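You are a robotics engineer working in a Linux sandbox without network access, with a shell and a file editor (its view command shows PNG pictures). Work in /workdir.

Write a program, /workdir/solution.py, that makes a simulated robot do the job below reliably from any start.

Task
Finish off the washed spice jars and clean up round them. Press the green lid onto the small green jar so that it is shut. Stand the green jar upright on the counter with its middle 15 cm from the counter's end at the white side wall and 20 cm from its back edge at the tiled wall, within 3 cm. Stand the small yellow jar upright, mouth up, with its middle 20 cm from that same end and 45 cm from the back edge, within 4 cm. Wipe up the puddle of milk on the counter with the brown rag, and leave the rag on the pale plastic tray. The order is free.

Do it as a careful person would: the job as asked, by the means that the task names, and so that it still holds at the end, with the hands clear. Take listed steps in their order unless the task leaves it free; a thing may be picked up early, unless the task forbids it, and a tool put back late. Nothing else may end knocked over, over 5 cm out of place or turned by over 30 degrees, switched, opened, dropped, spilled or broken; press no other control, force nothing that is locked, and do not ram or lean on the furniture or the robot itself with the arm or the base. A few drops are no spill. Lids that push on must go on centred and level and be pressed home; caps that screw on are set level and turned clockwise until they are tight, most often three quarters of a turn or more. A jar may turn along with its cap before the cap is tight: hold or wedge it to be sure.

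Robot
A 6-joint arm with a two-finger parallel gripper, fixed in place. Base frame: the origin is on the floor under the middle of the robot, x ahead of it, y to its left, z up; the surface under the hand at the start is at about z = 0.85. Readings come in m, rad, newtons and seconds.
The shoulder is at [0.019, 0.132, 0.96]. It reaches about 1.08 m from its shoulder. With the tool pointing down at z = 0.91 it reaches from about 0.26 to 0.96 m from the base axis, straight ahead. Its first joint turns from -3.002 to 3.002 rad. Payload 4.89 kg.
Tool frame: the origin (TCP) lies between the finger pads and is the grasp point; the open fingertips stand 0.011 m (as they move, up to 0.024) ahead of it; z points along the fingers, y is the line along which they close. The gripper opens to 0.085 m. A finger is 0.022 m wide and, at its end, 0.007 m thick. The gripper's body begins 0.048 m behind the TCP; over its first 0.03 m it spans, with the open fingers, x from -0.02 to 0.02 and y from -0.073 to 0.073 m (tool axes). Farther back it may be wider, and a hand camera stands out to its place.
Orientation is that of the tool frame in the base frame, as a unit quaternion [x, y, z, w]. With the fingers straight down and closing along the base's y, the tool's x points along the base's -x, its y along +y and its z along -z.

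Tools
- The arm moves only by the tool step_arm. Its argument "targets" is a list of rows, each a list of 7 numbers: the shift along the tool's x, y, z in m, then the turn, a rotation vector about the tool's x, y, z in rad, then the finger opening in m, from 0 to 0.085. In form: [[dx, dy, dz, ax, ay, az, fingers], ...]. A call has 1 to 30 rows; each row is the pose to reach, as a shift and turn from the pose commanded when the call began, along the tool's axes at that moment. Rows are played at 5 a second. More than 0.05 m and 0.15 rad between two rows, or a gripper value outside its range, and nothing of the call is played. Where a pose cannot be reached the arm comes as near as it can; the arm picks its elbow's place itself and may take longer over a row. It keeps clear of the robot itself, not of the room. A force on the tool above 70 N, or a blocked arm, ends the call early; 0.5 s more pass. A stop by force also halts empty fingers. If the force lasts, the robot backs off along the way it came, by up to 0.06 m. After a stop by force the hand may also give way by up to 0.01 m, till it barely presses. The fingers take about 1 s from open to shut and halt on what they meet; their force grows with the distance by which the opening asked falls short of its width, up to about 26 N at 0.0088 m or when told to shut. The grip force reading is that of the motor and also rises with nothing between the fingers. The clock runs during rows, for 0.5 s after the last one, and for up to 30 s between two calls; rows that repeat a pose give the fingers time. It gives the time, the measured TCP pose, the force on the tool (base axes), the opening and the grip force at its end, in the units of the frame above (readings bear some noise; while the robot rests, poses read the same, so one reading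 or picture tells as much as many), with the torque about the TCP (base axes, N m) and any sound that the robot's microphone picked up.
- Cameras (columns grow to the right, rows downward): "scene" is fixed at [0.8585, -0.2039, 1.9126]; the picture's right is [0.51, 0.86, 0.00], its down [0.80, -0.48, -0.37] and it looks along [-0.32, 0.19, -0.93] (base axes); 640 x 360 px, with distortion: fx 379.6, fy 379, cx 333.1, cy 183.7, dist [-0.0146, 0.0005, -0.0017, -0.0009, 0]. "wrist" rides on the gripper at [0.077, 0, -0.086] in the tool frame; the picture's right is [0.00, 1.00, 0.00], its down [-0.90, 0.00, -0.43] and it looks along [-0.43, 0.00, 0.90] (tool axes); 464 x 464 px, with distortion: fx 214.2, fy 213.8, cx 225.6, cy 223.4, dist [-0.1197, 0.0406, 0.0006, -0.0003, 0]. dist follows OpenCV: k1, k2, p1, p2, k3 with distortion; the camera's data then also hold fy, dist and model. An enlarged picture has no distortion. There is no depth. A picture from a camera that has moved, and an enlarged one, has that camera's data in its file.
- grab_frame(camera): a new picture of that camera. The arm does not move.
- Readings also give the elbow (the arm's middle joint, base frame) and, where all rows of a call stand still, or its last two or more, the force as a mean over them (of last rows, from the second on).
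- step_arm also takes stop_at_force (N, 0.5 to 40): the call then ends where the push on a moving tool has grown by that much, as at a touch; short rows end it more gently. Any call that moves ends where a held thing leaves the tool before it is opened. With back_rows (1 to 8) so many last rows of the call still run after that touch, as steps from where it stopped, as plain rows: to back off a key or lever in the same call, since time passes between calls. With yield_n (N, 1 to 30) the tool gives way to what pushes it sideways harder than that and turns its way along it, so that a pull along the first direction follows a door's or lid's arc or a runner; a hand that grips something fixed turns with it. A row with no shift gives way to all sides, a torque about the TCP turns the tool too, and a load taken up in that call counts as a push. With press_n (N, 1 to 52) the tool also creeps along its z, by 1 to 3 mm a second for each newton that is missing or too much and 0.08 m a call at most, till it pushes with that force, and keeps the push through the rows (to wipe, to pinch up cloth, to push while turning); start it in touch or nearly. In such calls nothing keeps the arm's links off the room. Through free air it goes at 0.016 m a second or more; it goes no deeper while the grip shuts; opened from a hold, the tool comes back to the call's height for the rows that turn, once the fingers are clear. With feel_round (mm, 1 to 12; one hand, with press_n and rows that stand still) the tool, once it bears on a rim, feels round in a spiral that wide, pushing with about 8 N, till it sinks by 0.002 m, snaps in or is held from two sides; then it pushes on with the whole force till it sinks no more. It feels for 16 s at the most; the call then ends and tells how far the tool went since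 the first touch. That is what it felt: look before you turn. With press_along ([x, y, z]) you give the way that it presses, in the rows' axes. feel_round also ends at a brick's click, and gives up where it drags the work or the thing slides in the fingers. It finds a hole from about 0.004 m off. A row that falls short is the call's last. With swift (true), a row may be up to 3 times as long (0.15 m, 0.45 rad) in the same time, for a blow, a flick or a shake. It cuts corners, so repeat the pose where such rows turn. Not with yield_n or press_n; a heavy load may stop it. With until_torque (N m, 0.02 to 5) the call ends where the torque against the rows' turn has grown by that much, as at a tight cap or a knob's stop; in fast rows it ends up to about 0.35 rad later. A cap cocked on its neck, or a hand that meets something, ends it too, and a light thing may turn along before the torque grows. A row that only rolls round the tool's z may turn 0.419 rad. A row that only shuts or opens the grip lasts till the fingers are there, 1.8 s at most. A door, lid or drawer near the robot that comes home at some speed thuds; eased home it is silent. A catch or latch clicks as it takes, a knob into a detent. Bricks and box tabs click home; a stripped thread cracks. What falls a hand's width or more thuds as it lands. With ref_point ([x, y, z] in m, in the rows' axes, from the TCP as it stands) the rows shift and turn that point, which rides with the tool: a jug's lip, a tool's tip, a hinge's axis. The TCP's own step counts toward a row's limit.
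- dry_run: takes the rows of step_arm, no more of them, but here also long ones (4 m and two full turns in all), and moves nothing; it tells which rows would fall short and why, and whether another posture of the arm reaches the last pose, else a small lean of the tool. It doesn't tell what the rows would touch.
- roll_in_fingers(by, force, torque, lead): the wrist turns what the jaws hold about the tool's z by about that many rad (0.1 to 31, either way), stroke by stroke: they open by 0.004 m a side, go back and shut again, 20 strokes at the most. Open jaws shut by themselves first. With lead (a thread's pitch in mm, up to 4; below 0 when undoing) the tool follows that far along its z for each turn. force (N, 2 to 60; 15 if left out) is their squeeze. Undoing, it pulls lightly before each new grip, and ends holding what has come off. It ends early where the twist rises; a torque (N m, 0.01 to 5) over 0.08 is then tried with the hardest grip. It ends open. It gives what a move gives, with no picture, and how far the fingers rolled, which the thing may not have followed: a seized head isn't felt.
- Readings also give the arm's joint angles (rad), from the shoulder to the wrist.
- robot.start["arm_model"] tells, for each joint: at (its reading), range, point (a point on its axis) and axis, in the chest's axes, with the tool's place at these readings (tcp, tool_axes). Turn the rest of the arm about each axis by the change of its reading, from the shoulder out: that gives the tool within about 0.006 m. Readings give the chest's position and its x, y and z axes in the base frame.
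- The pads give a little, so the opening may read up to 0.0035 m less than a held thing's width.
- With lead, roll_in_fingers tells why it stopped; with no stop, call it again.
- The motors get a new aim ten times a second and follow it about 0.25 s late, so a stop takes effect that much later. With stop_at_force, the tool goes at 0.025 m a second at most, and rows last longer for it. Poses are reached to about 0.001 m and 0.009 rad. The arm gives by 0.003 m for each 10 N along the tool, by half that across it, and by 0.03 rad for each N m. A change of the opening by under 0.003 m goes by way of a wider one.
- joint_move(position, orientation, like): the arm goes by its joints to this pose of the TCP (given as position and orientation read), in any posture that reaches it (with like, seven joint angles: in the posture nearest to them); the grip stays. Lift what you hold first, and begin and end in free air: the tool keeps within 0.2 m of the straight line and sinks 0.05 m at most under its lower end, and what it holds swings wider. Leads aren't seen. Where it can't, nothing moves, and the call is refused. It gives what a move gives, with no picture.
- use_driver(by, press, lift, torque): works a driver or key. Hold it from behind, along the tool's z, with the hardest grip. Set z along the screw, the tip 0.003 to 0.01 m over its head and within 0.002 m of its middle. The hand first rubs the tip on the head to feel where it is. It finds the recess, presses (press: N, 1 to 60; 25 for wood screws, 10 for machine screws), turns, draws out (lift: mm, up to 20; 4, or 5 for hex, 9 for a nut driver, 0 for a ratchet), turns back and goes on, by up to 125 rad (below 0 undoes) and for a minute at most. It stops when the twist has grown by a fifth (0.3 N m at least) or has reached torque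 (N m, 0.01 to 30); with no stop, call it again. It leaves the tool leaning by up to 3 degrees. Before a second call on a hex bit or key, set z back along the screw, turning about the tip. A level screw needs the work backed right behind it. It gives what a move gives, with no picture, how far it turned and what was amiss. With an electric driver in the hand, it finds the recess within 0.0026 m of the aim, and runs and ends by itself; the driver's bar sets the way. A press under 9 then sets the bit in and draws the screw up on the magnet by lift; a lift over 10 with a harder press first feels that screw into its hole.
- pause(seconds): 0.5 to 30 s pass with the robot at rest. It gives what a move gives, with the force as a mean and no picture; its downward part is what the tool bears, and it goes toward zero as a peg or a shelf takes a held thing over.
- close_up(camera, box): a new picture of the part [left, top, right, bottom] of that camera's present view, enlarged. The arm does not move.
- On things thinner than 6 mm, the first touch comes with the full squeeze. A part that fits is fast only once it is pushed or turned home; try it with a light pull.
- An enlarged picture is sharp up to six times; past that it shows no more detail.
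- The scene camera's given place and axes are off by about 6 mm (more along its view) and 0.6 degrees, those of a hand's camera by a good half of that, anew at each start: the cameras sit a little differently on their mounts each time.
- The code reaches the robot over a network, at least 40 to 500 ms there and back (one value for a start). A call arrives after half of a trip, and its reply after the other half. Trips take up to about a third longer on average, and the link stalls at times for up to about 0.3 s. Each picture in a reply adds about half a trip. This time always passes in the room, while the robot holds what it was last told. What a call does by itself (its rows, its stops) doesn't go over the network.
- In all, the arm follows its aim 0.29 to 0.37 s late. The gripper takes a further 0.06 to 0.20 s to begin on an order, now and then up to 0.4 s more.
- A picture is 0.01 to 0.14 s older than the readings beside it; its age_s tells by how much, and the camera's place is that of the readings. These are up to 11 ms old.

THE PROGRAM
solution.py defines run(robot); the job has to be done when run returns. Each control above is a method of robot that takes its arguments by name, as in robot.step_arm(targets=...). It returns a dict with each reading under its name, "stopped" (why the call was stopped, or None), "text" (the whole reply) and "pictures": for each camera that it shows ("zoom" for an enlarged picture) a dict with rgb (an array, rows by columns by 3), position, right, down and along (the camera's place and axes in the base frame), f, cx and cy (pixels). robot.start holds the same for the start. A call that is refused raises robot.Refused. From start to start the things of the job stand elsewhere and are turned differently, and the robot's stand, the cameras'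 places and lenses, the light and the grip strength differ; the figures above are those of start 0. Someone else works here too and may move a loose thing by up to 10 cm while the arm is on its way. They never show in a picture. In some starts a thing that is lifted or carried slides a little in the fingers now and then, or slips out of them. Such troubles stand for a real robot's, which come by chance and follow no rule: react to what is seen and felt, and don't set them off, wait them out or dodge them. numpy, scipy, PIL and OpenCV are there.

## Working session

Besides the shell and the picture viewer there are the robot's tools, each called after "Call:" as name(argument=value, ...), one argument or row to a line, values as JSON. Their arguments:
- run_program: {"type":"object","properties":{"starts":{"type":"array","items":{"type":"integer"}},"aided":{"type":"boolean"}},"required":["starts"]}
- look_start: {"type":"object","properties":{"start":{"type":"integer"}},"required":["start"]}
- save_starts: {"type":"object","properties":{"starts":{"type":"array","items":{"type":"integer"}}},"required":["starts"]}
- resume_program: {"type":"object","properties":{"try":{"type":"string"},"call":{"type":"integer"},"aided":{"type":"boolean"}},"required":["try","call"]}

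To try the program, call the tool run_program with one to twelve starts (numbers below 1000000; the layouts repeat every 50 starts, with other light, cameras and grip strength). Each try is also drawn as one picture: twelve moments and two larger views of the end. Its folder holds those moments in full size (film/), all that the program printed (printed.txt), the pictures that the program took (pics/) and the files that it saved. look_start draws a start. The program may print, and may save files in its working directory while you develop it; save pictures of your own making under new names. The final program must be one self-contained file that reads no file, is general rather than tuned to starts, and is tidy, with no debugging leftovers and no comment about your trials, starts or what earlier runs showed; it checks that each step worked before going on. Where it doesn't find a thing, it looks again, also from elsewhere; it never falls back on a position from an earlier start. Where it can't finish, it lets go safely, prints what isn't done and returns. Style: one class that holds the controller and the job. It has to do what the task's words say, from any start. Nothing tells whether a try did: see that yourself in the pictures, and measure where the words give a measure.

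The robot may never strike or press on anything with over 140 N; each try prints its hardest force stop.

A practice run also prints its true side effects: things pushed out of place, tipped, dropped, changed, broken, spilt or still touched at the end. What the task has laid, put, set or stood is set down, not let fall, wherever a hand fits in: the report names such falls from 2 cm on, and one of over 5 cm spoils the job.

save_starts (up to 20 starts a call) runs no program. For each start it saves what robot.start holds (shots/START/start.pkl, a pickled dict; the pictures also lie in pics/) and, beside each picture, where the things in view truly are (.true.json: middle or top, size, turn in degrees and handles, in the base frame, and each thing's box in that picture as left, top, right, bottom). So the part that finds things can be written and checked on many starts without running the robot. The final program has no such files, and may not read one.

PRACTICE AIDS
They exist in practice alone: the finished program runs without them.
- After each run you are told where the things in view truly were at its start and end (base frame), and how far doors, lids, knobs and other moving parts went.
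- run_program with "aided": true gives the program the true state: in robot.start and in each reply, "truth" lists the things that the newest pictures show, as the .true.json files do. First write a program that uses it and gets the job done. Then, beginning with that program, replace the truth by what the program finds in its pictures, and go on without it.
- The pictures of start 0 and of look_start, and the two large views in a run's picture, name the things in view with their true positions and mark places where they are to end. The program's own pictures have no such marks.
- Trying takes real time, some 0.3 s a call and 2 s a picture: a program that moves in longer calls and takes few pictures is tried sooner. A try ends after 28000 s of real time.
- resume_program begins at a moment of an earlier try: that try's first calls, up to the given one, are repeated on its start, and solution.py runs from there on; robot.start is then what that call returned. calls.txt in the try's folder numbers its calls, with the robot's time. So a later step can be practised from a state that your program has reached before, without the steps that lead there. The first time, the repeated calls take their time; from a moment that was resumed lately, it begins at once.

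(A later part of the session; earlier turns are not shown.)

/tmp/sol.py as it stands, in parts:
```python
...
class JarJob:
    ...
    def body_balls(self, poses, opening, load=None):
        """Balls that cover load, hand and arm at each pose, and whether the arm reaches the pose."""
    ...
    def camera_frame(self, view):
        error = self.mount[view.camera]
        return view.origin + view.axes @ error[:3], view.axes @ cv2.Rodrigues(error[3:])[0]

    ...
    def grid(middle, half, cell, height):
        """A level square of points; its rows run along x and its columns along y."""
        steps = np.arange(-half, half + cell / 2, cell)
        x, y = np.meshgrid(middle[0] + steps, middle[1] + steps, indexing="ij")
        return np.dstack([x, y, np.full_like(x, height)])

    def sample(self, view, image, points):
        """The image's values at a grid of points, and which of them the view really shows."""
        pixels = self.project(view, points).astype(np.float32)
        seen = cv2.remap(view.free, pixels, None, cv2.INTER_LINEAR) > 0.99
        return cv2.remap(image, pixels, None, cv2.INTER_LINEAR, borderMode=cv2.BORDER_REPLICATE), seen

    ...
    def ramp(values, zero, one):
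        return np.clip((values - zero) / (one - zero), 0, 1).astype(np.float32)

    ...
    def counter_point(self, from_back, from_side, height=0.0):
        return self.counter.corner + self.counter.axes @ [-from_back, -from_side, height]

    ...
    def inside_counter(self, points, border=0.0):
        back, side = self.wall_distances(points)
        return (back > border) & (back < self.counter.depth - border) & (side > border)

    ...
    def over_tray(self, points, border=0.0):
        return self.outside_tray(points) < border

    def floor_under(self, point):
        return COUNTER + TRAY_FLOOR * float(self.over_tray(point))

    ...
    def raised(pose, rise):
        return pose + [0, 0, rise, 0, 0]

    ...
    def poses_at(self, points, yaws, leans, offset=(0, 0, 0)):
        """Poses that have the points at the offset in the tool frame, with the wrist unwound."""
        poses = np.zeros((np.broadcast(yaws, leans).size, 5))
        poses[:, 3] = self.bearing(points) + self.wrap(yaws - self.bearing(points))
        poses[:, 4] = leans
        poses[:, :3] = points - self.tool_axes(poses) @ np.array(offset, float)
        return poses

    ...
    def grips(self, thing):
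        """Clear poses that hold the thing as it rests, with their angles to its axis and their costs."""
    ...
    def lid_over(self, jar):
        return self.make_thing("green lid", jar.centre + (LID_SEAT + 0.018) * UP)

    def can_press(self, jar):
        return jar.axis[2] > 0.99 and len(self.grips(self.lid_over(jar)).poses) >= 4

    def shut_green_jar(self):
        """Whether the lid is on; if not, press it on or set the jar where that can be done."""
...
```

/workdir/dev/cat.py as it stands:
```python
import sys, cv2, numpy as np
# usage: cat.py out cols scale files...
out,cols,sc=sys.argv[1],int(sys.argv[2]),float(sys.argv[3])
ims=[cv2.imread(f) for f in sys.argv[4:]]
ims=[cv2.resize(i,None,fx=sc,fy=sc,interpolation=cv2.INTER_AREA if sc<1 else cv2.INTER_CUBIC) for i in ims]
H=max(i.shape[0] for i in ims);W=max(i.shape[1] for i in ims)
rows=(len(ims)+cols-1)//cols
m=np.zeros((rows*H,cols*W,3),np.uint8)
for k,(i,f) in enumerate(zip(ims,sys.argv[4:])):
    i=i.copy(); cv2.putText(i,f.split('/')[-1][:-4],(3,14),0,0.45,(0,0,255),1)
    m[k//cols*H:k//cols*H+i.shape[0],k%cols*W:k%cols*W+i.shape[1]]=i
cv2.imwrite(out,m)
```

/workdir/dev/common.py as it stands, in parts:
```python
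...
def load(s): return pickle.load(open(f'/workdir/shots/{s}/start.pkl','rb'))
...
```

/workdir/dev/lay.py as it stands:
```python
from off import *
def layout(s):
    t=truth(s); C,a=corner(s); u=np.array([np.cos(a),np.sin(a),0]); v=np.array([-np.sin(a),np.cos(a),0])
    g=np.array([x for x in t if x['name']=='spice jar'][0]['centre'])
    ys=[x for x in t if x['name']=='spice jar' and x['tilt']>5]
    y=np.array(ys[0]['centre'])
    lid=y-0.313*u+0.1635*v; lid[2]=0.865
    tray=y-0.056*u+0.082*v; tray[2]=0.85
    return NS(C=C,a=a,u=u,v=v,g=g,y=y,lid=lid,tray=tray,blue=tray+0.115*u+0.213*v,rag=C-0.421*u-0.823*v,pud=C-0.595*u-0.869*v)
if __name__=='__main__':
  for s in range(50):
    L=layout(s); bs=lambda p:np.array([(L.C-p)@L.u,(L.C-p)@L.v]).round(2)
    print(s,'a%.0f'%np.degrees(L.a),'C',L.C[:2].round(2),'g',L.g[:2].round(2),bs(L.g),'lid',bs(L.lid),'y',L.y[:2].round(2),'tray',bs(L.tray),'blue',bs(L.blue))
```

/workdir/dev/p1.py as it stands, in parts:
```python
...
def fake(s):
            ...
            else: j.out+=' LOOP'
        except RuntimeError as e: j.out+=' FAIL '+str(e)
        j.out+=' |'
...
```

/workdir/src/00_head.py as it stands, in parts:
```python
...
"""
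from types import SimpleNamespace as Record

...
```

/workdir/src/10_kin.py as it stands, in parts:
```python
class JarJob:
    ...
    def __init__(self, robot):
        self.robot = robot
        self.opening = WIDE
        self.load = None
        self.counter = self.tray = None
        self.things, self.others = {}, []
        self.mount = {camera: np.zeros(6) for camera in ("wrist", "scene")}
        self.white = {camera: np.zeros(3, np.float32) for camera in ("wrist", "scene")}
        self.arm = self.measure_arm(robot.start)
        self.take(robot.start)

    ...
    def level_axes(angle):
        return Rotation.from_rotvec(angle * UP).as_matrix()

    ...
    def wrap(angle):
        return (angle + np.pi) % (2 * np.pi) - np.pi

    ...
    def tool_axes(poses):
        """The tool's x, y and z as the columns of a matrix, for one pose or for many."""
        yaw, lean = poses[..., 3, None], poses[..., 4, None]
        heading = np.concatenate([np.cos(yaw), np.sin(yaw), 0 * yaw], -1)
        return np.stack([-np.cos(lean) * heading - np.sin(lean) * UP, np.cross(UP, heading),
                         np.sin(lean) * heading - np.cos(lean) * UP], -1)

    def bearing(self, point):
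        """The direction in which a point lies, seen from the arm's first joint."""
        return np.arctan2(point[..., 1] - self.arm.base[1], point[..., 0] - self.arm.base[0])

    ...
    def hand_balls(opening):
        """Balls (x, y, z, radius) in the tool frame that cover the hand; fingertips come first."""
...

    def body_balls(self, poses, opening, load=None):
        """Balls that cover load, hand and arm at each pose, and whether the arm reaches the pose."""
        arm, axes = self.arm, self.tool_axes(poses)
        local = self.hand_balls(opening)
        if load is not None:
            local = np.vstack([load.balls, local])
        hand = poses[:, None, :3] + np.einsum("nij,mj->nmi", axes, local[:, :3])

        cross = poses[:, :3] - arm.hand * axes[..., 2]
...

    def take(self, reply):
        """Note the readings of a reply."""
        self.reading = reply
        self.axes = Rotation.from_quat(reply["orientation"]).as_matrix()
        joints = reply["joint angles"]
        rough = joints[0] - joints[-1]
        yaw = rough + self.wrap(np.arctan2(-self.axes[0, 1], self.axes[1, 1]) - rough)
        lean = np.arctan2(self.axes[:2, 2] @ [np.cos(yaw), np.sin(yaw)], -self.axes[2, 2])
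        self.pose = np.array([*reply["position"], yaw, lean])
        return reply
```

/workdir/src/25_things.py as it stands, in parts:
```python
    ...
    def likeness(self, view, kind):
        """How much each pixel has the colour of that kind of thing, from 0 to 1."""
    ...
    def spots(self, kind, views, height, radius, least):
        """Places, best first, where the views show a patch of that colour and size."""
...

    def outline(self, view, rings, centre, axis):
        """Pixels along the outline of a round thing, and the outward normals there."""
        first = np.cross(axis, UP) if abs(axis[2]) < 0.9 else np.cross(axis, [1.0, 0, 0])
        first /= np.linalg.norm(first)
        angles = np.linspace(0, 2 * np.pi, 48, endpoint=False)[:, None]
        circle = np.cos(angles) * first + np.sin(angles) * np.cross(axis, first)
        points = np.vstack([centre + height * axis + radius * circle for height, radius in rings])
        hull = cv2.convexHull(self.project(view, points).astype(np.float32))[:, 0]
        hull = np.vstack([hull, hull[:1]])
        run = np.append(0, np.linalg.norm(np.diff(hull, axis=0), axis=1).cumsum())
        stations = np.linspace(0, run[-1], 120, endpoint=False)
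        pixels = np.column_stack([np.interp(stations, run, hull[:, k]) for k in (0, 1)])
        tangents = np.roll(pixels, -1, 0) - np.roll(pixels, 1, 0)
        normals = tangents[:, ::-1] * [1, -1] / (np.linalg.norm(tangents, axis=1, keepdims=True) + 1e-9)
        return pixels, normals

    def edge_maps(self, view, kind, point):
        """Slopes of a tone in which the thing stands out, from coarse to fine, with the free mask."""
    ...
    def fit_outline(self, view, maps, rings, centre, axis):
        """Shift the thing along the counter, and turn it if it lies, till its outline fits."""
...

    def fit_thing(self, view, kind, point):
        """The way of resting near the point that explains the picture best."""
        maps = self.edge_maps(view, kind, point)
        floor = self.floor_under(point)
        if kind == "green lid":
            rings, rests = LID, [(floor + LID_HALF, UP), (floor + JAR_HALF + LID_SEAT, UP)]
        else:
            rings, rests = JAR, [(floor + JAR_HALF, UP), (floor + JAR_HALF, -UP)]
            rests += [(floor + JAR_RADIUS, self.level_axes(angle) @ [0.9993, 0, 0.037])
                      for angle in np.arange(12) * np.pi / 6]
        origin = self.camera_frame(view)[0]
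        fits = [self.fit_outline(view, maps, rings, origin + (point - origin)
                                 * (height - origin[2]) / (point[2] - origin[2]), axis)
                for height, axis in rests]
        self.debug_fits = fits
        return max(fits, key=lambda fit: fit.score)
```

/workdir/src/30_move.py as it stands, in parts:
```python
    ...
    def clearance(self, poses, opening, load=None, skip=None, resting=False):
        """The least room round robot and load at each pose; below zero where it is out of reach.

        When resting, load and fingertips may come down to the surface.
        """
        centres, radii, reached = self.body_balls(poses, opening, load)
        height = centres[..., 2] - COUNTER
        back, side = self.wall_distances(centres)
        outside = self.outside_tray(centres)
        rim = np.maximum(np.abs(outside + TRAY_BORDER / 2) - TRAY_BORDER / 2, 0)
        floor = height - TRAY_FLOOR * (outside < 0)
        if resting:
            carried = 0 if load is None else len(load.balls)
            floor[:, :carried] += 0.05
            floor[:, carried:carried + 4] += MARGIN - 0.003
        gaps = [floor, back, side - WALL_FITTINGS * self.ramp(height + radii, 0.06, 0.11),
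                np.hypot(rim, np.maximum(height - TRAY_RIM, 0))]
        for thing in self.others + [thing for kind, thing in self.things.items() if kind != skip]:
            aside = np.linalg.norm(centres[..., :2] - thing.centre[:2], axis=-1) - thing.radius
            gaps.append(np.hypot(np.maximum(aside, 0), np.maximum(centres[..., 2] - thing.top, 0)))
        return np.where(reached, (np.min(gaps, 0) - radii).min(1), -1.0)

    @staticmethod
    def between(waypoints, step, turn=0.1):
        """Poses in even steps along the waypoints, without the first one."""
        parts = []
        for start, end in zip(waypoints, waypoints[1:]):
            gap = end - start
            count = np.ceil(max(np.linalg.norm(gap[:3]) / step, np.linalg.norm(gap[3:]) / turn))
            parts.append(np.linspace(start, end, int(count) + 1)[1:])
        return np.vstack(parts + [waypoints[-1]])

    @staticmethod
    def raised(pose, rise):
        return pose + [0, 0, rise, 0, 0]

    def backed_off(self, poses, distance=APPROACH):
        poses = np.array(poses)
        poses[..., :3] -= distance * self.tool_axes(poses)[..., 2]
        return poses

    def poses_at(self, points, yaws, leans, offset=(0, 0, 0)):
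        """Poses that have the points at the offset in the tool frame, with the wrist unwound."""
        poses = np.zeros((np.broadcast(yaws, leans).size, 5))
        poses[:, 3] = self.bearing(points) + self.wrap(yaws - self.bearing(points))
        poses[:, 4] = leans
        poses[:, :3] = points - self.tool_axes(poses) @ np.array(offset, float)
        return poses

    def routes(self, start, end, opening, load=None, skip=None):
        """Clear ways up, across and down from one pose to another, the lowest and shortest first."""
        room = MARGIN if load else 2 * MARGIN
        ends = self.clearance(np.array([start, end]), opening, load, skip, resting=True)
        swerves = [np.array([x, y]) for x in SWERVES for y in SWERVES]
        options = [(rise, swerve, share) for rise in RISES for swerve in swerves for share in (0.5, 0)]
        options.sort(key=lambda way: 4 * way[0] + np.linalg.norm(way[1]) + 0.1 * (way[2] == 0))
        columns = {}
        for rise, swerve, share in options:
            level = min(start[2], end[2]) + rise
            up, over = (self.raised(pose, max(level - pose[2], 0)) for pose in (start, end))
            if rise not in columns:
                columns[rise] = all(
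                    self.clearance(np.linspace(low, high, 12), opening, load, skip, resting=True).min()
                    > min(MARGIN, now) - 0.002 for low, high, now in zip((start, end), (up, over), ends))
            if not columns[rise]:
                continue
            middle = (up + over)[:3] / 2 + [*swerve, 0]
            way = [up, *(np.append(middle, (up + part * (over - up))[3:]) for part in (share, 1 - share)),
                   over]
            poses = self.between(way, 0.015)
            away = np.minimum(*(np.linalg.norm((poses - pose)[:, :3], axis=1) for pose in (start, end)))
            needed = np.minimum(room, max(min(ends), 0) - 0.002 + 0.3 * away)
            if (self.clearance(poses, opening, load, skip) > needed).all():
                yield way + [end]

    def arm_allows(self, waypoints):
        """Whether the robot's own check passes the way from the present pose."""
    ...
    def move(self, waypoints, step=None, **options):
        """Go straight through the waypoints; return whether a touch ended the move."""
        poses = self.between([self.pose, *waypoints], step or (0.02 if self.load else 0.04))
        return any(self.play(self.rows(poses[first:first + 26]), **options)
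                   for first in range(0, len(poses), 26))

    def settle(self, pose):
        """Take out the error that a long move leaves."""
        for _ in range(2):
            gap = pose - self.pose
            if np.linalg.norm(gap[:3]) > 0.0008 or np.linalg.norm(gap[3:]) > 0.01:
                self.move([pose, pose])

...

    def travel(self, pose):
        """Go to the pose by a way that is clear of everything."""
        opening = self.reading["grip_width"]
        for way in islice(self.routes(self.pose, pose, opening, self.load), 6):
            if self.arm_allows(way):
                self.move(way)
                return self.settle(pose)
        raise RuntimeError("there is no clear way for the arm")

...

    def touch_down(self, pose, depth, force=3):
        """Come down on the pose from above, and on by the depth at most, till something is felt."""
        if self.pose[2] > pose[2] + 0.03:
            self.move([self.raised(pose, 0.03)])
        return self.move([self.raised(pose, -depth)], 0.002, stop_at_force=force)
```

```bash
cd /workdir; python3 - <<'E'
h=open('src/00_head.py').read()
i=h.index('from types import')
h=h[:i]+'''from itertools import islice
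from types import SimpleNamespace as Record

import cv2
import numpy as np
from scipy import ndimage, optimize
from scipy.spatial.transform import Rotation

COUNTER = 0.85
UP = np.array([0.0, 0.0, 1.0])
WIDE = 0.085

# Goals: distance from the back edge, distance from the side wall, accepted error.
GOALS = {"shut jar": (0.20, 0.15, 0.02), "yellow jar": (0.45, 0.20, 0.025)}

JAR_HALF, JAR_RADIUS, LID_HALF = 0.032, 0.0275, 0.015
LID_SEAT = 0.042        # from the jar's middle to the middle of its shut lid
KNOB_GRIP = 0.0225      # from the lid's middle up to the TCP that holds its knob
TRAY_FLOOR, TRAY_RIM, TRAY_BORDER = 0.003, 0.02, 0.027

# Shapes as rings of (height along the axis from the thing's middle, radius).
JAR = ((-0.031, 0.0258), (0.028, 0.0287), (0.032, 0.0278))
LID = ((-0.015, 0.032), (-0.010, 0.032), (-0.008, 0.029))
KNOB = ((0.015, 0.007),)
SEATED_LID, SEATED_KNOB = (tuple((h + LID_SEAT, r) for h, r in part) for part in (LID, KNOB))
RAG = ((-0.02, 0.06), (0.012, 0.06))

# For each kind of thing: its colour and the outline that has it, its whole body, the height and
# radius of its patch of colour, and how it is held: the angles between the fingers and its axis,
# the TCP's place along that axis and back along the fingers, the opening and the width held.
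OPEN_JAR = dict(outline=JAR, body=JAR, height=0.032, patch=0.029, angles=range(-180, 180, 10),
                along=0.002, back=0.004, opening=WIDE, width=0.054)
KINDS = {
    "green jar": Record(colour="green jar", **OPEN_JAR),
    "yellow jar": Record(colour="yellow jar", **OPEN_JAR),
    "shut jar": Record(colour="green lid", outline=SEATED_LID, body=JAR + SEATED_LID + SEATED_KNOB,
                       height=0.066, patch=0.03, angles=[*range(-140, -30, 10), *range(40, 150, 10)],
                       along=-0.004, back=0.009, opening=WIDE, width=0.053),
    "green lid": Record(colour="green lid", outline=LID, body=LID + KNOB, height=0.01, patch=0.03,
                        angles=[0], along=KNOB_GRIP, back=0.0, opening=0.05, width=0.014),
    "rag": Record(colour="rag", outline=None, body=RAG, height=0.012, patch=0.04,
                  angles=[0], along=0.022, back=0.0, opening=0.07, width=0.004)}

WALL_FITTINGS = 0.065   # sockets, cables and cloths may stand out this far from the side wall
MARGIN = 0.010          # least room between the robot and anything that it must not touch
APPROACH = 0.07         # length of the straight run onto a thing
FINGERTIP = 0.024       # reach of the shut fingertips ahead of the TCP
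STEEPEST = np.radians(63)
RISES = (0.0, 0.02, 0.035, 0.05, 0.075, 0.11, 0.16, 0.24)
SWERVES = (0.0, -0.1, 0.1, -0.22, 0.22)
YAWS = np.radians(np.arange(0, 360, 15))

HOME = np.array([0.45, -0.12, 1.22, 0.0, 0.0])
ASIDE = np.array([0.25, -0.35, 1.2, -0.8, 0.0])
# Viewpoints over the counter: from the back edge, from the side wall, height, yaw, lean.
OUTLOOKS = ((0.42, 0.42, 0.36, 0.5, 0.3), (0.58, 0.33, 0.28, 1.4, 0.0), (0.50, 0.72, 0.32, -1.2, 0.0))
'''
open('src/00_head.py','w').write(h)
k=open('src/10_kin.py').read()
k=k.replace('''        self.things, self.others = {}, []
''','''        self.things, self.others = {}, []
        self.shut = self.wiped = False
        self.milk = np.empty((0, 3))
''')
open('src/10_kin.py','w').write(k)

t=open('src/25_things.py').read()
a=t.index('    def outline(self'); b=t.index('        hull = cv2.convexHull(self.project')
t=t[:a]+'''    @staticmethod
    def ring_points(rings, centre, axis, count):
        first = np.cross(axis, UP) if abs(axis[2]) < 0.9 else np.cross(axis, [1.0, 0, 0])
        first /= np.linalg.norm(first)
        angles = np.linspace(0, 2 * np.pi, count, endpoint=False)[:, None]
        circle = np.cos(angles) * first + np.sin(angles) * np.cross(axis, first)
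        return np.vstack([centre + height * axis + radius * circle for height, radius in rings])

    def make_thing(self, kind, centre, axis=UP):
        """A thing of that kind at a place, with the upright cylinder that it fills."""
        points = self.ring_points(KINDS[kind].body, centre, axis, 12)
        return Record(kind=kind, centre=centre, axis=axis, points=points, top=points[:, 2].max(),
                      radius=np.linalg.norm((points - centre)[:, :2], axis=1).max())

    def resting(self, kind, place, axis=UP):
        """A thing of that kind that rests on the surface at the place."""
        if kind == "rag":
            return self.make_thing(kind, np.append(place[:2], self.floor_under(place) + 0.01))
        depth = -self.ring_points(KINDS[kind].body, np.zeros(3), axis, 24)[:, 2].min()
        return self.make_thing(kind, np.append(place[:2], self.floor_under(place) + depth), axis)

    def lying_axes(self):
        return [self.level_axes(angle) @ [0.9993, 0, 0.037] for angle in YAWS[::2]]

    def outline(self, view, rings, centre, axis):
        """Pixels along the outline of a round thing, and the outward normals there."""
        points = self.ring_points(rings, centre, axis, 48)
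'''+t[b:]
a=t.index('    def fit_thing(')
t=t[:a]+'''    def fit_thing(self, view, kind, point):
        """The way of resting that best explains the patch of colour at the point, with its score."""
        shape = KINDS[kind]
        maps = self.edge_maps(view, shape.colour, point)
        axes = [UP] if kind in ("green lid", "shut jar") else [UP, -UP, *self.lying_axes()]
        origin, fits = self.camera_frame(view)[0], []
        for axis in axes:
            to_patch = np.mean([height for height, _ in shape.outline]) * axis * (shape.outline != JAR)
            height = self.resting(kind, point, axis).centre[2] + to_patch[2]
            patch = origin + (point - origin) * (height - origin[2]) / (point[2] - origin[2])
            fits.append(self.fit_outline(view, maps, shape.outline, patch - to_patch, axis))
        best = max(fits, key=lambda fit: fit.score)
        return self.make_thing(kind, best.centre, best.axis), best.score

    def find_others(self, views):
        """The coloured things that have no part in the job, as upright cylinders."""
        found = [spot for height in (0.012, 0.035, 0.065)
                 for spot in self.spots("other", views, COUNTER + height, 0.03, 0.25)]
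        self.others = []
        for spot in sorted(found, key=lambda spot: -spot.score):
            if all(np.linalg.norm((spot.centre - other.centre)[:2]) > 0.06 for other in self.others):
                top = COUNTER + (0.04 if spot.centre[2] < COUNTER + 0.02 else 0.09)
                self.others.append(Record(centre=spot.centre, radius=0.037, top=top))

    def find_milk(self, views, middle, half, cell):
        """Points of the counter that look like milk in every view that shows them."""
        points = self.grid(middle, half, cell, COUNTER)
        like, count = 1.0, 0
        for view in views:
            here, seen = self.sample(view, self.likeness(view, "milk"), points)
            like, count = np.minimum(like, np.where(seen, here, 1)), count + seen
        milk = (like > 0.5) & (count >= 2) & self.inside_counter(points, 0.02) & ~self.over_tray(points, 0.02)
        return points, milk
'''
open('src/25_things.py','w').write(t)

m=open('src/30_move.py').read()
a=m.index('    def travel(self'); b=m.index('    def touch_down')
m=m[:a]+'''    def travel(self, poses, costs=0.0):
        """Go by a clear way to the pose, or to the best of several poses."""
        poses, opening = np.atleast_2d(poses), self.reading["grip_width"]
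        room = self.clearance(poses, opening, self.load)
        costs = costs + 0.06 * np.abs(poses[:, 3] - self.pose[3]) + 8 * np.maximum(0.03 - room, 0)
        for index in [index for index in np.argsort(costs) if room[index] > MARGIN - 0.002][:6]:
            for way in islice(self.routes(self.pose, poses[index], opening, self.load), 3):
                if self.arm_allows(way):
                    self.move(way)
                    return self.settle(poses[index])
        raise RuntimeError("there is no clear way for the arm")

'''+m[b:]
open('src/30_move.py','w').write(m)
E
cd dev; nproc; timeout 550 python3 p1.py
```

```text
2Traceback (most recent call last):
  File "/workdir/dev/p1.py", line 28, in <module>
    if step(): break
       ~~~~^^
  File "/tmp/sol.py", line 951, in shut_green_jar
    self.press_lid(self.locate("green jar", (0.07, 0, 0.09)))
    ~~~~~~~~~~~~~~^^^^^^^^^^^^^^^^^^^^^^^^^^^^^^^^^^^^^^^^^^^
  File "/workdir/dev/p1.py", line 19, in press
    j.shut=True; del j.things['green jar']; j.things['shut jar']=j.resting('shut jar',jar.centre); j.pose=j.raised(j.grips(j.lid_over(jar)).poses[0],0.07); j.axes=j.tool_axes(j.pose)
                                                                                                                   ~~~~~~~~~~~~~~~~~~~~~~~~~~~~~~^^^
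IndexError: index 0 is out of bounds for axis 0 with size 0
```

```bash
cd /workdir/dev; python3 - <<'E'
s=open('p1.py').read()
s=s.replace("j.shut=True; del j.things['green jar']; j.things['shut jar']=j.resting('shut jar',jar.centre); j.pose=j.raised(j.grips(j.lid_over(jar)).poses[0],0.07);","g=j.grips(j.lid_over(jar)); j.pose=j.raised(g.poses[np.argmin(g.costs+0.06*abs(g.poses[:,3]-j.pose[3]))],0.07); j.shut=True; del j.things['green jar']; j.things['shut jar']=j.resting('shut jar',jar.centre);")
open('p1.py','w').write(s)
E
timeout 550 python3 p1.py
```

```text
0  P(y0 l0) | P(y30 l40)->(y15 l40 h0.114 sw0.00) | P(y-15 l2)->(y29 l2 h0.025 sw0.00)LIE[ 0.7  -0.15] P(y29 l-47)->(y30 l40 h0.078 sw0.00) | 0.8s
1  P(y0 l0) | P(y15 l40)->(y15 l40 h0.024 sw0.00) | P(y-16 l2)->(y120 l2 h0.025 sw0.00)LIE[ 0.85 -0.15] P(y120 l-47)->(y135 l40 h0.078 sw0.00) | 0.5s
2  P(y0 l0) | P(y15 l40)->(y15 l40 h0.024 sw0.00) | P(y-16 l2)->(y120 l2 h0.025 sw0.00)LIE[ 0.89 -0.15] P(y120 l-47)->(y135 l40 h0.053 sw0.00) | 0.4sTraceback (most recent call last):
  File "/workdir/dev/p1.py", line 28, in <module>
    if step(): break
       ~~~~^^
  File "/workdir/dev/p1.py", line 25, in <lambda>
    for step in (j.shut_green_jar,lambda:j.stand_at_goal('shut jar'),lambda:j.stand_at_goal('yellow jar')):
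                                         ~~~~~~~~~~~~~~~^^^^^^^^^^^^
  File "/tmp/sol.py", line 922, in stand_at_goal
    place, jar = self.counter_point(back, side), self.locate(kind)
                                                 ~~~~~~~~~~~^^^^^^
  File "/workdir/dev/p1.py", line 17, in <lambda>
    j.pick=pick; j.set_down=set_down; j.locate=lambda k,*a:j.things[k]; j.out=''
                                                           ~~~~~~~~^^^
KeyError: 'shut jar'
```

```bash
cd /workdir/dev; cat > p2.py <<'E'
from p1 import *
j,L=fake(0)
y=j.things['yellow jar']; g=j.grips(y); print(np.c_[g.angles,np.degrees(g.poses[:,3:]),g.costs])
del j.things['green jar']; goal=j.resting('yellow jar',j.counter_point(.45,.2)); g=j.grips(goal)
for a in np.unique(g.angles): print(a,np.degrees(g.poses[g.angles==a,3]).round())
for lean in (50,-60,-50):
  p=j.poses_at(goal.centre+[0,0,.002],np.array([0.5]),np.radians(lean),(0,0,.004)); c,r,ok=j.body_balls(p,.085); print(lean,ok,(c[0,:,2]-r-.85).round(3))
j,L=fake(3)
try:
  for k in range(3): print(j.shut_green_jar(),j.out)
except Exception as e: print(e,j.out)
print(j.grips(j.things['green lid']))
E
python3 p2.py
```

```text
[[-120.      164.      -32.1204    0.2369]
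 [-110.      164.      -22.1204    0.1861]
 [-100.      164.      -12.1204    0.148 ]
 [  60.      -16.      -27.8796    0.2138]
 [  70.      -16.      -17.8796    0.1684]
 [  80.      -16.       -7.8796    0.1357]
 [  90.      -16.        2.1204    0.1229]
 [ 100.      -16.       12.1204    0.148 ]
 [ 110.      -16.       22.1204    0.1861]
 [ 120.      -16.       32.1204    0.2369]
 [ 130.      -16.       42.1204    0.3004]]
-50 [ 165. -150. -135. -120. -105.]
-40 [  15.  165. -150. -135. -120. -105.  -90.]
-30 [  -0.   15.  165. -150. -135. -120. -105.  -90.  -75.]
-20 [  -0.   15.   30.  150.  165. -150. -135. -120. -105.  -90.  -75.  -60.  -45.  -30.  -15.]
-10 [  -0.   15.   30.   45.   60.   75.   90.  105.  120.  135.  150.  165. -150. -135. -120. -105.  -90.  -75.  -60.  -45.  -30.  -15.]
0 [  -0.   15.   30.   45.   60.   75.   90.  105.  120.  135.  150.  165. -150. -135. -120. -105.  -90.  -75.  -60.  -45.  -30.  -15.]
10 [  -0.   15.   30.   45.   60.   75.   90.  105.  120.  165. -150. -135. -120.  -60.  -45.  -30.  -15.]
20 [  -0.   15.   30.   45.   60.   75.   90.  105. -150.  -30.  -15.]
30 [ -0.  15.  30.  45.  60.  75.  90. 105. -15.]
40 [ -0.  15.  30.  45.  60.  75.  90. -15.]
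50 [ -0.  15.  30. -15.]
50 [ True] [0.021 0.021 0.03  0.03  0.029 0.029 0.038 0.038 0.051 0.051 0.048 0.07  0.097 0.123 0.147 0.013 0.109 0.11  0.068 0.056 0.074 0.068 0.07  0.419 0.419 0.416 0.381 0.101 0.329 0.154 0.276 0.208 0.224
 0.262 0.171 0.316 0.119 0.37 ]
-60 [ True] [0.031 0.031 0.02  0.02  0.026 0.026 0.032 0.032 0.042 0.042 0.035 0.051 0.072 0.092 0.11  0.129 0.019 0.153 0.19  0.209 0.196 0.19  0.192 0.23  0.23  0.227 0.236 0.074 0.228 0.101 0.22  0.127 0.213
 0.154 0.205 0.18  0.197 0.207]
-50 [ True] [0.03  0.03  0.021 0.021 0.029 0.029 0.038 0.038 0.051 0.051 0.048 0.07  0.097 0.123 0.147 0.136 0.039 0.183 0.214 0.231 0.22  0.214 0.216 0.287 0.287 0.284 0.288 0.082 0.276 0.117 0.263 0.152 0.251
 0.187 0.239 0.221 0.226 0.256]
there is no way to bring the lid to the jar 
namespace(poses=array([], shape=(0, 5), dtype=float64), angles=array([], dtype=int64), costs=array([], dtype=float64))
```

```bash
cd /workdir; python3 - <<'E'
k=open('src/10_kin.py').read()
a=k.index('    def body_balls'); b=k.index('    def take(')
k=k[:a]+'''    def posture(self, poses):
        """Where the arm's joints stand at each pose, and whether the arm reaches the pose."""
        arm, axes = self.arm, self.tool_axes(poses)
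        cross = poses[:, :3] - arm.hand * axes[..., 2]
        x, y = (cross - arm.base)[:, :2].T
        swing = np.arctan2(y, x) - np.arcsin(np.minimum(arm.wrist_side / np.hypot(x, y), 1))
        out = np.column_stack([np.cos(swing), np.sin(swing), 0 * swing])
        left = np.cross(UP, out)
        link = np.cross(axes[..., 2], left)
        bend = np.linalg.norm(link, axis=1)
        link /= bend[:, None]
        wrist = cross - arm.wrist * link
        ahead, above = ((wrist - arm.base) * out).sum(1), wrist[:, 2] - arm.base[2]
        span = np.hypot(ahead, above)
        rise = np.arctan2(above, ahead) + np.arccos(np.clip(
            (arm.upper ** 2 + span ** 2 - arm.fore ** 2) / (2 * arm.upper * span), -1, 1))
        elbow = arm.base + arm.upper * (np.cos(rise)[:, None] * out + np.sin(rise)[:, None] * UP)
        roll = np.arctan2(-(link * axes[..., 1]).sum(1), -(link * axes[..., 0]).sum(1))
        reached = ((span < arm.upper + arm.fore - 0.02) & (span > 0.14) & (ahead > 0.0) & (bend > 0.4)
                   & (np.hypot(x, y) > arm.wrist_side + 0.03) & (np.abs(roll) < arm.roll_limit))
        return Record(cross=cross, link=link, wrist=wrist, elbow=elbow, left=left, turn=swing + roll,
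                      reached=reached)

    def body_balls(self, poses, opening, load=None):
        """Balls that cover load, hand and arm at each pose, and whether the arm reaches the pose."""
        local = self.hand_balls(opening)
        if load is not None:
            local = np.vstack([load.balls, local])
        hand = poses[:, None, :3] + np.einsum("nij,mj->nmi", self.tool_axes(poses), local[:, :3])
        arm, joints = self.arm, self.posture(poses)
        wrist, elbow, link, left = joints.wrist, joints.elbow, joints.link, joints.left
        fore_end, side = wrist - arm.wrist_side * left, arm.shoulder_side * left
        links = [((joints.cross + wrist) / 2, 0.046), (wrist, 0.052), (wrist - 0.02 * link, 0.05),
                 ((wrist + fore_end) / 2, 0.046), (fore_end, 0.052), (fore_end - 0.02 * left, 0.05),
                 (elbow, 0.065), (elbow + 0.55 * side, 0.065), (elbow + 1.1 * side, 0.068)]
        for share in np.linspace(0.14, 0.86, 6):
            links += [(elbow + share * (fore_end - elbow), 0.052),
                      (arm.base + side + share * (elbow - arm.base), 0.062)]
        centres = np.concatenate([hand, np.stack([centre for centre, _ in links], 1)], 1)
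        return centres, np.append(local[:, 3], [radius for _, radius in links]), joints.reached

'''+k[b:]
a=k.index('    def bearing'); b=k.index('    @staticmethod\n    def hand_balls')
k=k[:a]+k[b:]
open('src/10_kin.py','w').write(k)
m=open('src/30_move.py').read()
a=m.index('    def backed_off'); b=m.index('    def routes')
m=m[:a]+'''    def backed_off(self, poses, distance=APPROACH):
        """The poses drawn back, halfway between upward and backward along the fingers."""
        poses = np.array(poses)
        back = UP - self.tool_axes(poses)[..., 2]
        poses[..., :3] += distance * back / np.linalg.norm(back, axis=-1, keepdims=True)
        return poses

    def poses_at(self, points, yaws, leans, offset=(0, 0, 0)):
        """Poses that have the points at the offset in the tool frame, with the wrist unwound."""
        poses = np.zeros((np.broadcast(yaws, leans).size, 5))
        poses[:, 3], poses[:, 4] = yaws, leans
        poses[:, :3] = points - self.tool_axes(poses) @ np.array(offset, float)
        turn = self.posture(poses).turn
        poses[:, 3] = turn + self.wrap(yaws - turn)
        return poses

'''+m[b:]
open('src/30_move.py','w').write(m)
h=open('src/00_head.py').read()
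h=h.replace("angles=range(-180, 180, 10)","angles=range(-180, 180, 5)")
open('src/00_head.py','w').write(h)
E
cd dev; cat > p2.py <<'E'
from p1 import *
j,L=fake(3)
lid=j.things['green lid']; print(lid.centre)
p=j.poses_at(lid.centre+[0,0,.0225],np.array([0.,1.]),0.); print(j.posture(p)); print(j.clearance(p,0.05,None,'green lid',True)); c,r,ok=j.body_balls(p,.085); print((c[0,:,2]-r-.85).round(3))
E
python3 p2.py
```

```text
[ 0.281  -0.0205  0.865 ]
namespace(cross=array([[ 0.281 , -0.0205,  1.1295],
       [ 0.281 , -0.0205,  1.1295]]), link=array([[ 0.7374, -0.6755,  0.    ],
       [ 0.7374, -0.6755,  0.    ]]), wrist=array([[0.2073, 0.047 , 1.1295],
       [0.2073, 0.047 , 1.1295]]), elbow=array([[-0.1524,  0.1947,  1.2725],
       [-0.1524,  0.1947,  1.2725]]), left=array([[ 0.6755,  0.7374, -0.    ],
       [ 0.6755,  0.7374, -0.    ]]), turn=array([0., 1.]), reached=array([ True,  True]))
[-0.0397 -0.0397]
[0.025 0.025 0.025 0.025 0.034 0.034 0.051 0.051 0.074 0.074 0.08  0.116 0.159 0.199 0.241 0.111 0.113 0.234 0.228 0.23  0.234 0.228 0.23  0.358 0.358 0.355 0.35  0.092 0.33  0.137 0.309 0.182 0.289
 0.227 0.268 0.272 0.248 0.317]
```

```bash
cd /workdir; python3 - <<'E'
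m=open('src/30_move.py').read()
m=m.replace('''        gaps = [floor, back, side - WALL_FITTINGS * self.ramp(height + radii, 0.06, 0.11),
                np.hypot(rim, np.maximum(height - TRAY_RIM, 0))]
''','''        fittings = (WALL_FITTINGS * self.ramp(height + radii, 0.06, 0.11)
                    * self.ramp(back - radii - self.counter.depth, 0.05, 0.0))
        gaps = [floor, back, side - fittings, np.hypot(rim, np.maximum(height - TRAY_RIM, 0))]
''')
open('src/30_move.py','w').write(m)
E
cd dev; timeout 550 python3 p1.py; python3 cat.py /workdir/view/m.png 2 1 ../shots/3/pics/000_scene.png ../shots/29/pics/000_scene.png ../shots/22/pics/000_scene.png ../shots/10/pics/000_scene.png
```

```text
0  P(y0 l0) | P(y15 l40)->(y15 l40 h0.079 sw0.10) | P(y-16 l-37)->(y-14 l49 h0.079 sw0.00) | 0.6s
1  P(y0 l0) | P(y15 l40)->(y15 l40 h0.024 sw0.00) | P(y-16 l2)->(y59 l2 h0.025 sw0.00)LIE[ 0.85 -0.15] P(y-120 l32)->(y-135 l-54 h0.079 sw0.00) | 0.7s
2  P(y0 l0) | P(y14 l40)->(y14 l40 h0.024 sw0.00) | P(y-15 l-2)->(y119 l-2 h0.025 sw0.00)LIE[ 0.89 -0.15] P(y119 l-47)->(y135 l40 h0.053 sw0.00) | 0.7sTraceback (most recent call last):
  File "/workdir/dev/p1.py", line 28, in <module>
    if step(): break
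       ~~~~^^
  File "/workdir/dev/p1.py", line 25, in <lambda>
    for step in (j.shut_green_jar,lambda:j.stand_at_goal('shut jar'),lambda:j.stand_at_goal('yellow jar')):
                                         ~~~~~~~~~~~~~~~^^^^^^^^^^^^
  File "/tmp/sol.py", line 927, in stand_at_goal
    place, jar = self.counter_point(back, side), self.locate(kind)
                                                 ~~~~~~~~~~~^^^^^^
  File "/workdir/dev/p1.py", line 17, in <lambda>
    j.pick=pick; j.set_down=set_down; j.locate=lambda k,*a:j.things[k]; j.out=''
                                                           ~~~~~~~~^^^
KeyError: 'shut jar'
```

View /workdir/view/m.png

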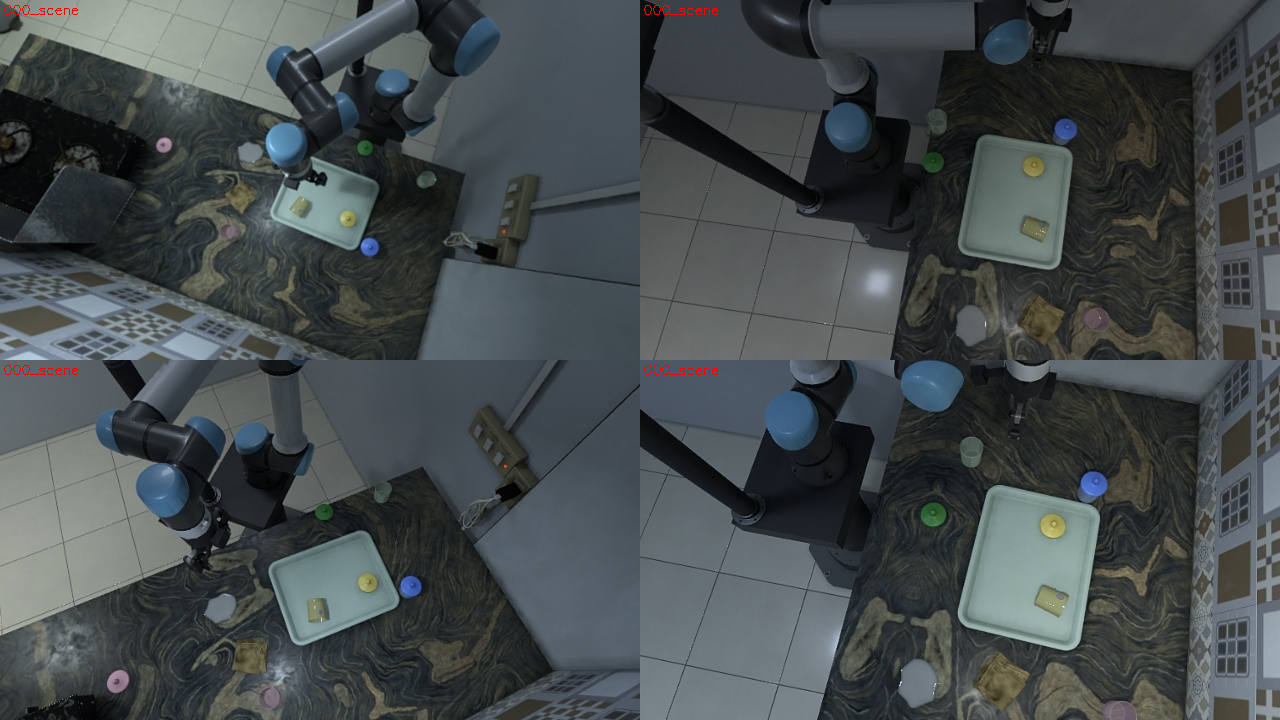

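```bash
cd /workdir/dev; cat > p2.py <<'E'
from p1 import *
j,L=fake(3)
lid=j.things['green lid']; print(lid.centre)
p=j.poses_at(lid.centre+[0,0,.0225],np.array([0.,1.]),0.); print(j.clearance(p,0.05,None,'green lid',True)); print(j.clearance(j.backed_off(p),0.05,None,'green lid',True))
print(len(j.grips(lid).poses), j.can_press(j.things['green jar']))
jar=j.things['green jar']; p=j.poses_at(jar.centre+[0,0,.08],np.array([0.,1.]),0.); print(j.clearance(p,0.05,None,'green lid',True),j.posture(p))
try:
  for k in range(3): print(j.shut_green_jar(),j.out)
except Exception as e: print(e,j.out)
E
python3 p2.py
```

```text
[ 0.281  -0.0205  0.865 ]
[0.0221 0.0221]
[0.0092 0.0092]
0 True
[0.0257 0.0243] namespace(cross=array([[0.339, 0.243, 1.203],
       [0.339, 0.243, 1.203]]), link=array([[0.941 , 0.3385, 0.    ],
       [0.941 , 0.3385, 0.    ]]), wrist=array([[0.2449, 0.2092, 1.203 ],
       [0.2449, 0.2092, 1.203 ]]), elbow=array([[-0.0431, -0.0369,  1.3706],
       [-0.0431, -0.0369,  1.3706]]), left=array([[-0.3385,  0.941 ,  0.    ],
       [-0.3385,  0.941 ,  0.    ]]), turn=array([0., 1.]), reached=array([ True,  True]))
there is no way to bring the lid to the jar 
```

```bash
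cd /workdir; python3 - <<'E'
m=open('src/30_move.py').read()
m=m.replace('''        fittings = (WALL_FITTINGS * self.ramp(height + radii, 0.06, 0.11)
                    * self.ramp(back - radii - self.counter.depth, 0.05, 0.0))
''','''        over_counter = self.ramp(back - radii - self.counter.depth, 0.05, 0.0)
        fittings = np.interp(over_counter, (0, 1), (-WALL_GAP, WALL_FITTINGS))
        fittings *= self.ramp(height + radii, 0.06, 0.11)
''')
open('src/30_move.py','w').write(m)
h=open('src/00_head.py').read()
h=h.replace("MARGIN = 0.010 ","WALL_GAP = 0.015        # beside the robot the wall is bare and stands back from the counter's end\nMARGIN = 0.010 ")
open('src/00_head.py','w').write(h)
E
sed -i 's/(elbow + 1.1 \* side, 0.068)/(elbow + side, 0.068)/' src/10_kin.py
cd dev; sed -i 's/except RuntimeError as e/except (RuntimeError,KeyError) as e/' p1.py; timeout 550 python3 p1.py
```

```text
0  P(y0 l0) | P(y15 l40)->(y15 l40 h0.079 sw0.10) | P(y-16 l-37)->(y-14 l49 h0.079 sw0.00) | 0.6s
1  P(y0 l0) | P(y15 l40)->(y15 l40 h0.024 sw0.00) | P(y-16 l2)->(y59 l2 h0.025 sw0.00)LIE[ 0.85 -0.15] P(y-120 l32)->(y-135 l-54 h0.079 sw0.00) | 0.7s
2  P(y0 l0) | P(y14 l40)->(y14 l40 h0.024 sw0.00) | P(y-15 l-2)->(y119 l-2 h0.025 sw0.00)LIE[ 0.89 -0.15] P(y119 l-47)->(y135 l40 h0.053 sw0.00) | 0.7s
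3  P(y0 l0) | P(y75 l40)->(y75 l40 h0.079 sw0.00) | P(y-15 l-42)->(y-14 l45 h0.054 sw0.10) | 0.4s
4  P(y59 l20)->(y59 l20 h0.027 sw0.00) P(y45 l0) | P(y59 l40)->(y60 l40 h0.079 sw0.00) | P(y-15 l2)->(y0 l2 h0.025 sw0.00)LIE[ 0.72 -0.15] P(y-180 l32)->(y-149 l-54 h0.079 sw0.00) | 1.1s
5  P(y0 l0) | P(y14 l40)->(y15 l40 h0.024 sw0.00) | P(y-15 l2)->(y60 l2 h0.025 sw0.00)LIE[ 0.82 -0.15] P(y-120 l37)->(y-120 l-49 h0.054 sw0.00) | 0.6s
6  P(y60 l15)->(y60 l15 h0.027 sw0.00) P(y44 l0) | P(y15 l40)->(y14 l40 h0.024 sw0.00) | P(y-15 l2)->(y30 l2 h0.025 sw0.00)LIE[ 0.75 -0.15] P(y-149 l37)->(y-150 l-49 h0.079 sw0.00) | 0.9s
7  P(y0 l0) | P(y15 l40)->(y15 l40 h0.024 sw0.00) | P(y-16 l2)->(y119 l2 h0.025 sw0.00)LIE[ 0.9  -0.15] P(y119 l-47)->(y135 l40 h0.053 sw0.00) | 0.6s
8  P(y0 l0) | P(y15 l40)->(y15 l40 h0.024 sw0.00) | P(y-16 l2)->(y0 l2 h0.025 sw0.00)LIE[ 0.72 -0.15] P(y0 l-37)->(y0 l49 h0.079 sw0.00) | 0.7s
9  P(y0 l0) | P(y15 l40)->(y15 l40 h0.024 sw0.00) | P(y-16 l2)->(y59 l2 h0.025 sw0.00)LIE[ 0.85 -0.2 ] P(y-119 l32)->(y-120 l-54 h0.054 sw0.00) | 0.7s
10  P(y0 l0) | P(y29 l40)->(y30 l40 h0.024 sw0.00) | P(y-196 l27)->(y-134 l-59 h0.079 sw0.00) | 0.3s
11  P(y0 l0) | P(y74 l40)->(y75 l40 h0.079 sw0.00) | P(y-15 l-42)->(y-14 l45 h0.054 sw0.10) | 0.4s
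12  P(y0 l0) | P(y14 l40)->(y14 l40 h0.024 sw0.00) | P(y-15 l2)->(y59 l2 h0.025 sw0.00)LIE[ 0.83 -0.2 ] P(y-120 l37)->(y-120 l-49 h0.054 sw0.00) | 0.7s
13  P(y59 l24)->(y59 l24 h0.027 sw0.00) P(y59 l0) | P(y15 l40)->(y15 l40 h0.079 sw0.00) | P(y-15 l-37)->(y-14 l49 h0.079 sw0.00) | 0.6s
14  P(y0 l0) | P(y14 l40)->(y14 l40 h0.024 sw0.00) | P(y-15 l2)->(y119 l2 h0.025 sw0.00)LIE[ 0.89 -0.2 ] P(y119 l-47)->(y135 l40 h0.053 sw0.00) | 0.7s
15  P(y0 l0) | P(y14 l40)->(y14 l40 h0.024 sw0.00) | P(y-15 l2)->(y0 l2 h0.025 sw0.00)LIE[ 0.73 -0.1 ] P(y0 l-37)->(y0 l49 h0.079 sw0.00) | 0.7s
16  P(y75 l29)->(y44 l29 h0.026 sw0.00) P(y45 l0) | FAIL there is no way to bring the shut jar to its place | P(y-15 l2)->(y59 l2 h0.025 sw0.00)LIE[ 0.81 -0.15] P(y-119 l37)->(y-119 l-49 h0.079 sw0.00) | 2.7s
17  P(y75 l29)->(y75 l29 h0.026 sw0.00) P(y59 l0) | FAIL there is no way to bring the shut jar to its place | P(y-15 l2)->(y30 l2 h0.025 sw0.00)LIE[ 0.76 -0.1 ] P(y-150 l37)->(y-105 l-49 h0.114 sw0.00) | 3.0s
18  P(y0 l0) | P(y14 l40)->(y15 l40 h0.024 sw0.00) | P(y-16 l-37)->(y-14 l49 h0.079 sw0.00) | 0.3s
19  P(y0 l0) | P(y14 l40)->(y14 l40 h0.024 sw0.00) | P(y-15 l2)->(y119 l2 h0.025 sw0.00)LIE[ 0.91 -0.15] P(y119 l-52)->(y119 l35 h0.078 sw0.00) | 3.7s
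20  P(y60 l20)->(y59 l20 h0.027 sw0.00) P(y59 l0) | P(y59 l40)->(y60 l40 h0.024 sw0.00) | P(y-15 l12)->(y90 l12 h0.025 sw0.00)LIE[ 0.88 -0.2 ] P(y89 l-42)->(y90 l45 h0.054 sw0.00) | 1.2s
21  P(y75 l29)->(y75 l29 h0.026 sw0.00) P(y75 l0) | P(y15 l40)->(y15 l40 h0.024 sw0.00) | P(y-16 l2)->(y59 l2 h0.025 sw0.00)LIE[ 0.84 -0.1 ] P(y-119 l37)->(y-119 l-49 h0.054 sw0.00) | 0.9s
22  P(y45 l0) | P(y59 l40)->(y59 l40 h0.079 sw0.00) | P(y-15 l-42)->(y-14 l45 h0.054 sw0.14) | 0.5s
23  P(y0 l0) | P(y14 l40)->(y15 l40 h0.024 sw0.00) | P(y-15 l2)->(y60 l2 h0.025 sw0.00)LIE[ 0.81 -0.2 ] P(y-119 l37)->(y-120 l-49 h0.054 sw0.00) | 0.7s
24  P(y15 l0) | FAIL there is no way to bring the shut jar to its place | P(y-15 l2)->(y0 l2 h0.025 sw0.00)LIE[ 0.71 -0.15] P(y-180 l37)->(y-105 l-49 h0.079 sw0.00) | 2.6s
25  P(y0 l0) | P(y15 l40)->(y14 l40 h0.024 sw0.00) | P(y-15 l-2)->(y119 l-2 h0.025 sw0.00)LIE[ 0.89 -0.15] P(y119 l-47)->(y135 l40 h0.078 sw0.00) | 0.8s
26  P(y0 l0) | P(y44 l40)->(y45 l40 h0.079 sw0.00) | P(y-15 l-42)->(y-15 l45 h0.054 sw0.10) | 0.4s
27  P(y0 l0) | P(y15 l40)->(y15 l40 h0.024 sw0.00) | P(y-15 l2)->(y59 l2 h0.025 sw0.00)LIE[ 0.84 -0.15] P(y-119 l37)->(y-120 l-49 h0.054 sw0.00) | 0.7s
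28  P(y0 l0) | P(y15 l40)->(y15 l40 h0.024 sw0.00) | P(y-16 l2)->(y59 l2 h0.025 sw0.00)LIE[ 0.82 -0.15] P(y-119 l37)->(y-119 l-49 h0.054 sw0.00) | 0.7s
29  P(y0 l0) | P(y-75 l-40)->(y-74 l-40 h0.079 sw0.00) | P(y-16 l-42)->(y-15 l45 h0.054 sw0.10) | 0.4s
30  P(y0 l0) | P(y0 l40)->(y14 l40 h0.024 sw0.00) | P(y-15 l-42)->(y-14 l45 h0.079 sw0.00) | 0.3s
31  P(y0 l0) | P(y59 l40)->(y59 l40 h0.079 sw0.10) | P(y-15 l-37)->(y-15 l49 h0.054 sw0.10) | 0.5s
32  P(y59 l24)->(y59 l24 h0.027 sw0.00) P(y59 l0) | P(y29 l40)->(y29 l40 h0.024 sw0.00) | P(y-15 l-2)->(y119 l-2 h0.025 sw0.00)LIE[ 0.86 -0.1 ] P(y119 l-47)->(y135 l40 h0.078 sw0.00) | 1.0s
33  P(y0 l0) | P(y14 l40)->(y15 l40 h0.024 sw0.00) | P(y-15 l-2)->(y119 l-2 h0.025 sw0.00)LIE[ 0.87 -0.15] P(y119 l-47)->(y135 l40 h0.053 sw0.00) | 0.7s
34  P(y0 l0) | P(y29 l40)->(y30 l40 h0.054 sw0.00) | P(y-16 l-42)->(y-14 l45 h0.054 sw0.10) | 0.4s
35  P(y0 l0) | P(y15 l40)->(y14 l40 h0.024 sw0.00) | P(y-16 l2)->(y0 l2 h0.025 sw0.00)LIE[ 0.72 -0.15] P(y0 l-37)->(y0 l49 h0.079 sw0.00) | 0.8s
36  P(y0 l0) | P(y14 l40)->(y14 l40 h0.024 sw0.00) | P(y-15 l-2)->(y119 l-2 h0.025 sw0.00)LIE[ 0.88 -0.15] P(y119 l-47)->(y135 l40 h0.053 sw0.00) | 0.7s
37  P(y0 l0) | P(y14 l40)->(y14 l40 h0.024 sw0.00) | P(y-15 l2)->(y59 l2 h0.025 sw0.00)LIE[ 0.79 -0.15] P(y-120 l37)->(y-119 l-49 h0.054 sw0.00) | 0.7s
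38  P(y59 l15)->(y59 l15 h0.027 sw0.00) P(y44 l0) | P(y30 l40)->(y29 l40 h0.024 sw0.00) | P(y-15 l2)->(y30 l2 h0.025 sw0.00)LIE[ 0.76 -0.18] P(y-149 l37)->(y-149 l-49 h0.079 sw0.00) | 0.9s
39  P(y45 l15)->(y44 l15 h0.027 sw0.00) P(y45 l0) | P(y14 l40)->(y15 l40 h0.024 sw0.00) | P(y-16 l2)->(y60 l2 h0.025 sw0.00)LIE[ 0.84 -0.15] P(y-120 l37)->(y-120 l-49 h0.054 sw0.00) | 0.9s
40  P(y0 l0) | P(y45 l40)->(y44 l40 h0.024 sw0.00) | P(y-15 l2)->(y59 l2 h0.025 sw0.00)LIE[ 0.81 -0.15] P(y-120 l37)->(y-120 l-49 h0.079 sw0.00) | 0.7s
41  P(y0 l0) | P(y-74 l-40)->(y-75 l-40 h0.054 sw0.00) | P(y-16 l-42)->(y-14 l45 h0.079 sw0.00) | 0.3s
42  P(y0 l0) | P(y14 l40)->(y14 l40 h0.024 sw0.00) | P(y-16 l2)->(y0 l2 h0.025 sw0.00)LIE[ 0.73 -0.15] P(y-180 l32)->(y-149 l-54 h0.079 sw0.00) | 0.7s
43  P(y0 l0) | P(y14 l40)->(y15 l40 h0.039 sw0.00) | P(y-16 l-37)->(y-14 l49 h0.079 sw0.00) | 0.3s
44  P(y0 l0) | P(y14 l40)->(y15 l40 h0.024 sw0.00) | P(y-15 l2)->(y59 l2 h0.025 sw0.00)LIE[ 0.79 -0.2 ] P(y-120 l37)->(y-120 l-49 h0.054 sw0.00) | 0.6s
45  P(y75 l35)->(y75 l35 h0.026 sw0.00) P(y45 l0) | FAIL there is no way to bring the shut jar to its place | P(y-15 l2)->(y59 l2 h0.025 sw0.00)LIE[ 0.81 -0.06] P(y59 l-37)->(y89 l49 h0.114 sw0.00) | 3.0s
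46  P(y0 l0) | P(y14 l40)->(y15 l40 h0.024 sw0.10) | P(y-15 l2)->(y29 l2 h0.025 sw0.00)LIE[ 0.78 -0.15] P(y-149 l32)->(y-149 l-54 h0.079 sw0.00) | 0.7s
47  P(y75 l29)->(y75 l29 h0.026 sw0.00) P(y59 l0) | P(y15 l40)->(y15 l40 h0.024 sw0.00) | P(y-16 l2)->(y119 l2 h0.025 sw0.00)LIE[ 0.91 -0.15] P(y119 l-47)->(y135 l40 h0.078 sw0.00) | 1.0s
48  P(y0 l0) | P(y14 l40)->(y14 l40 h0.024 sw0.00) | P(y-15 l2)->(y119 l2 h0.025 sw0.00)LIE[ 0.9  -0.15] P(y119 l-47)->(y135 l40 h0.078 sw0.00) | 0.7s
49  P(y0 l0) | P(y15 l40)->(y15 l40 h0.024 sw0.00) | P(y-16 l-2)->(y119 l-2 h0.025 sw0.00)LIE[ 0.87 -0.15] P(y119 l-47)->(y135 l40 h0.078 sw0.00) | 0.7s
```

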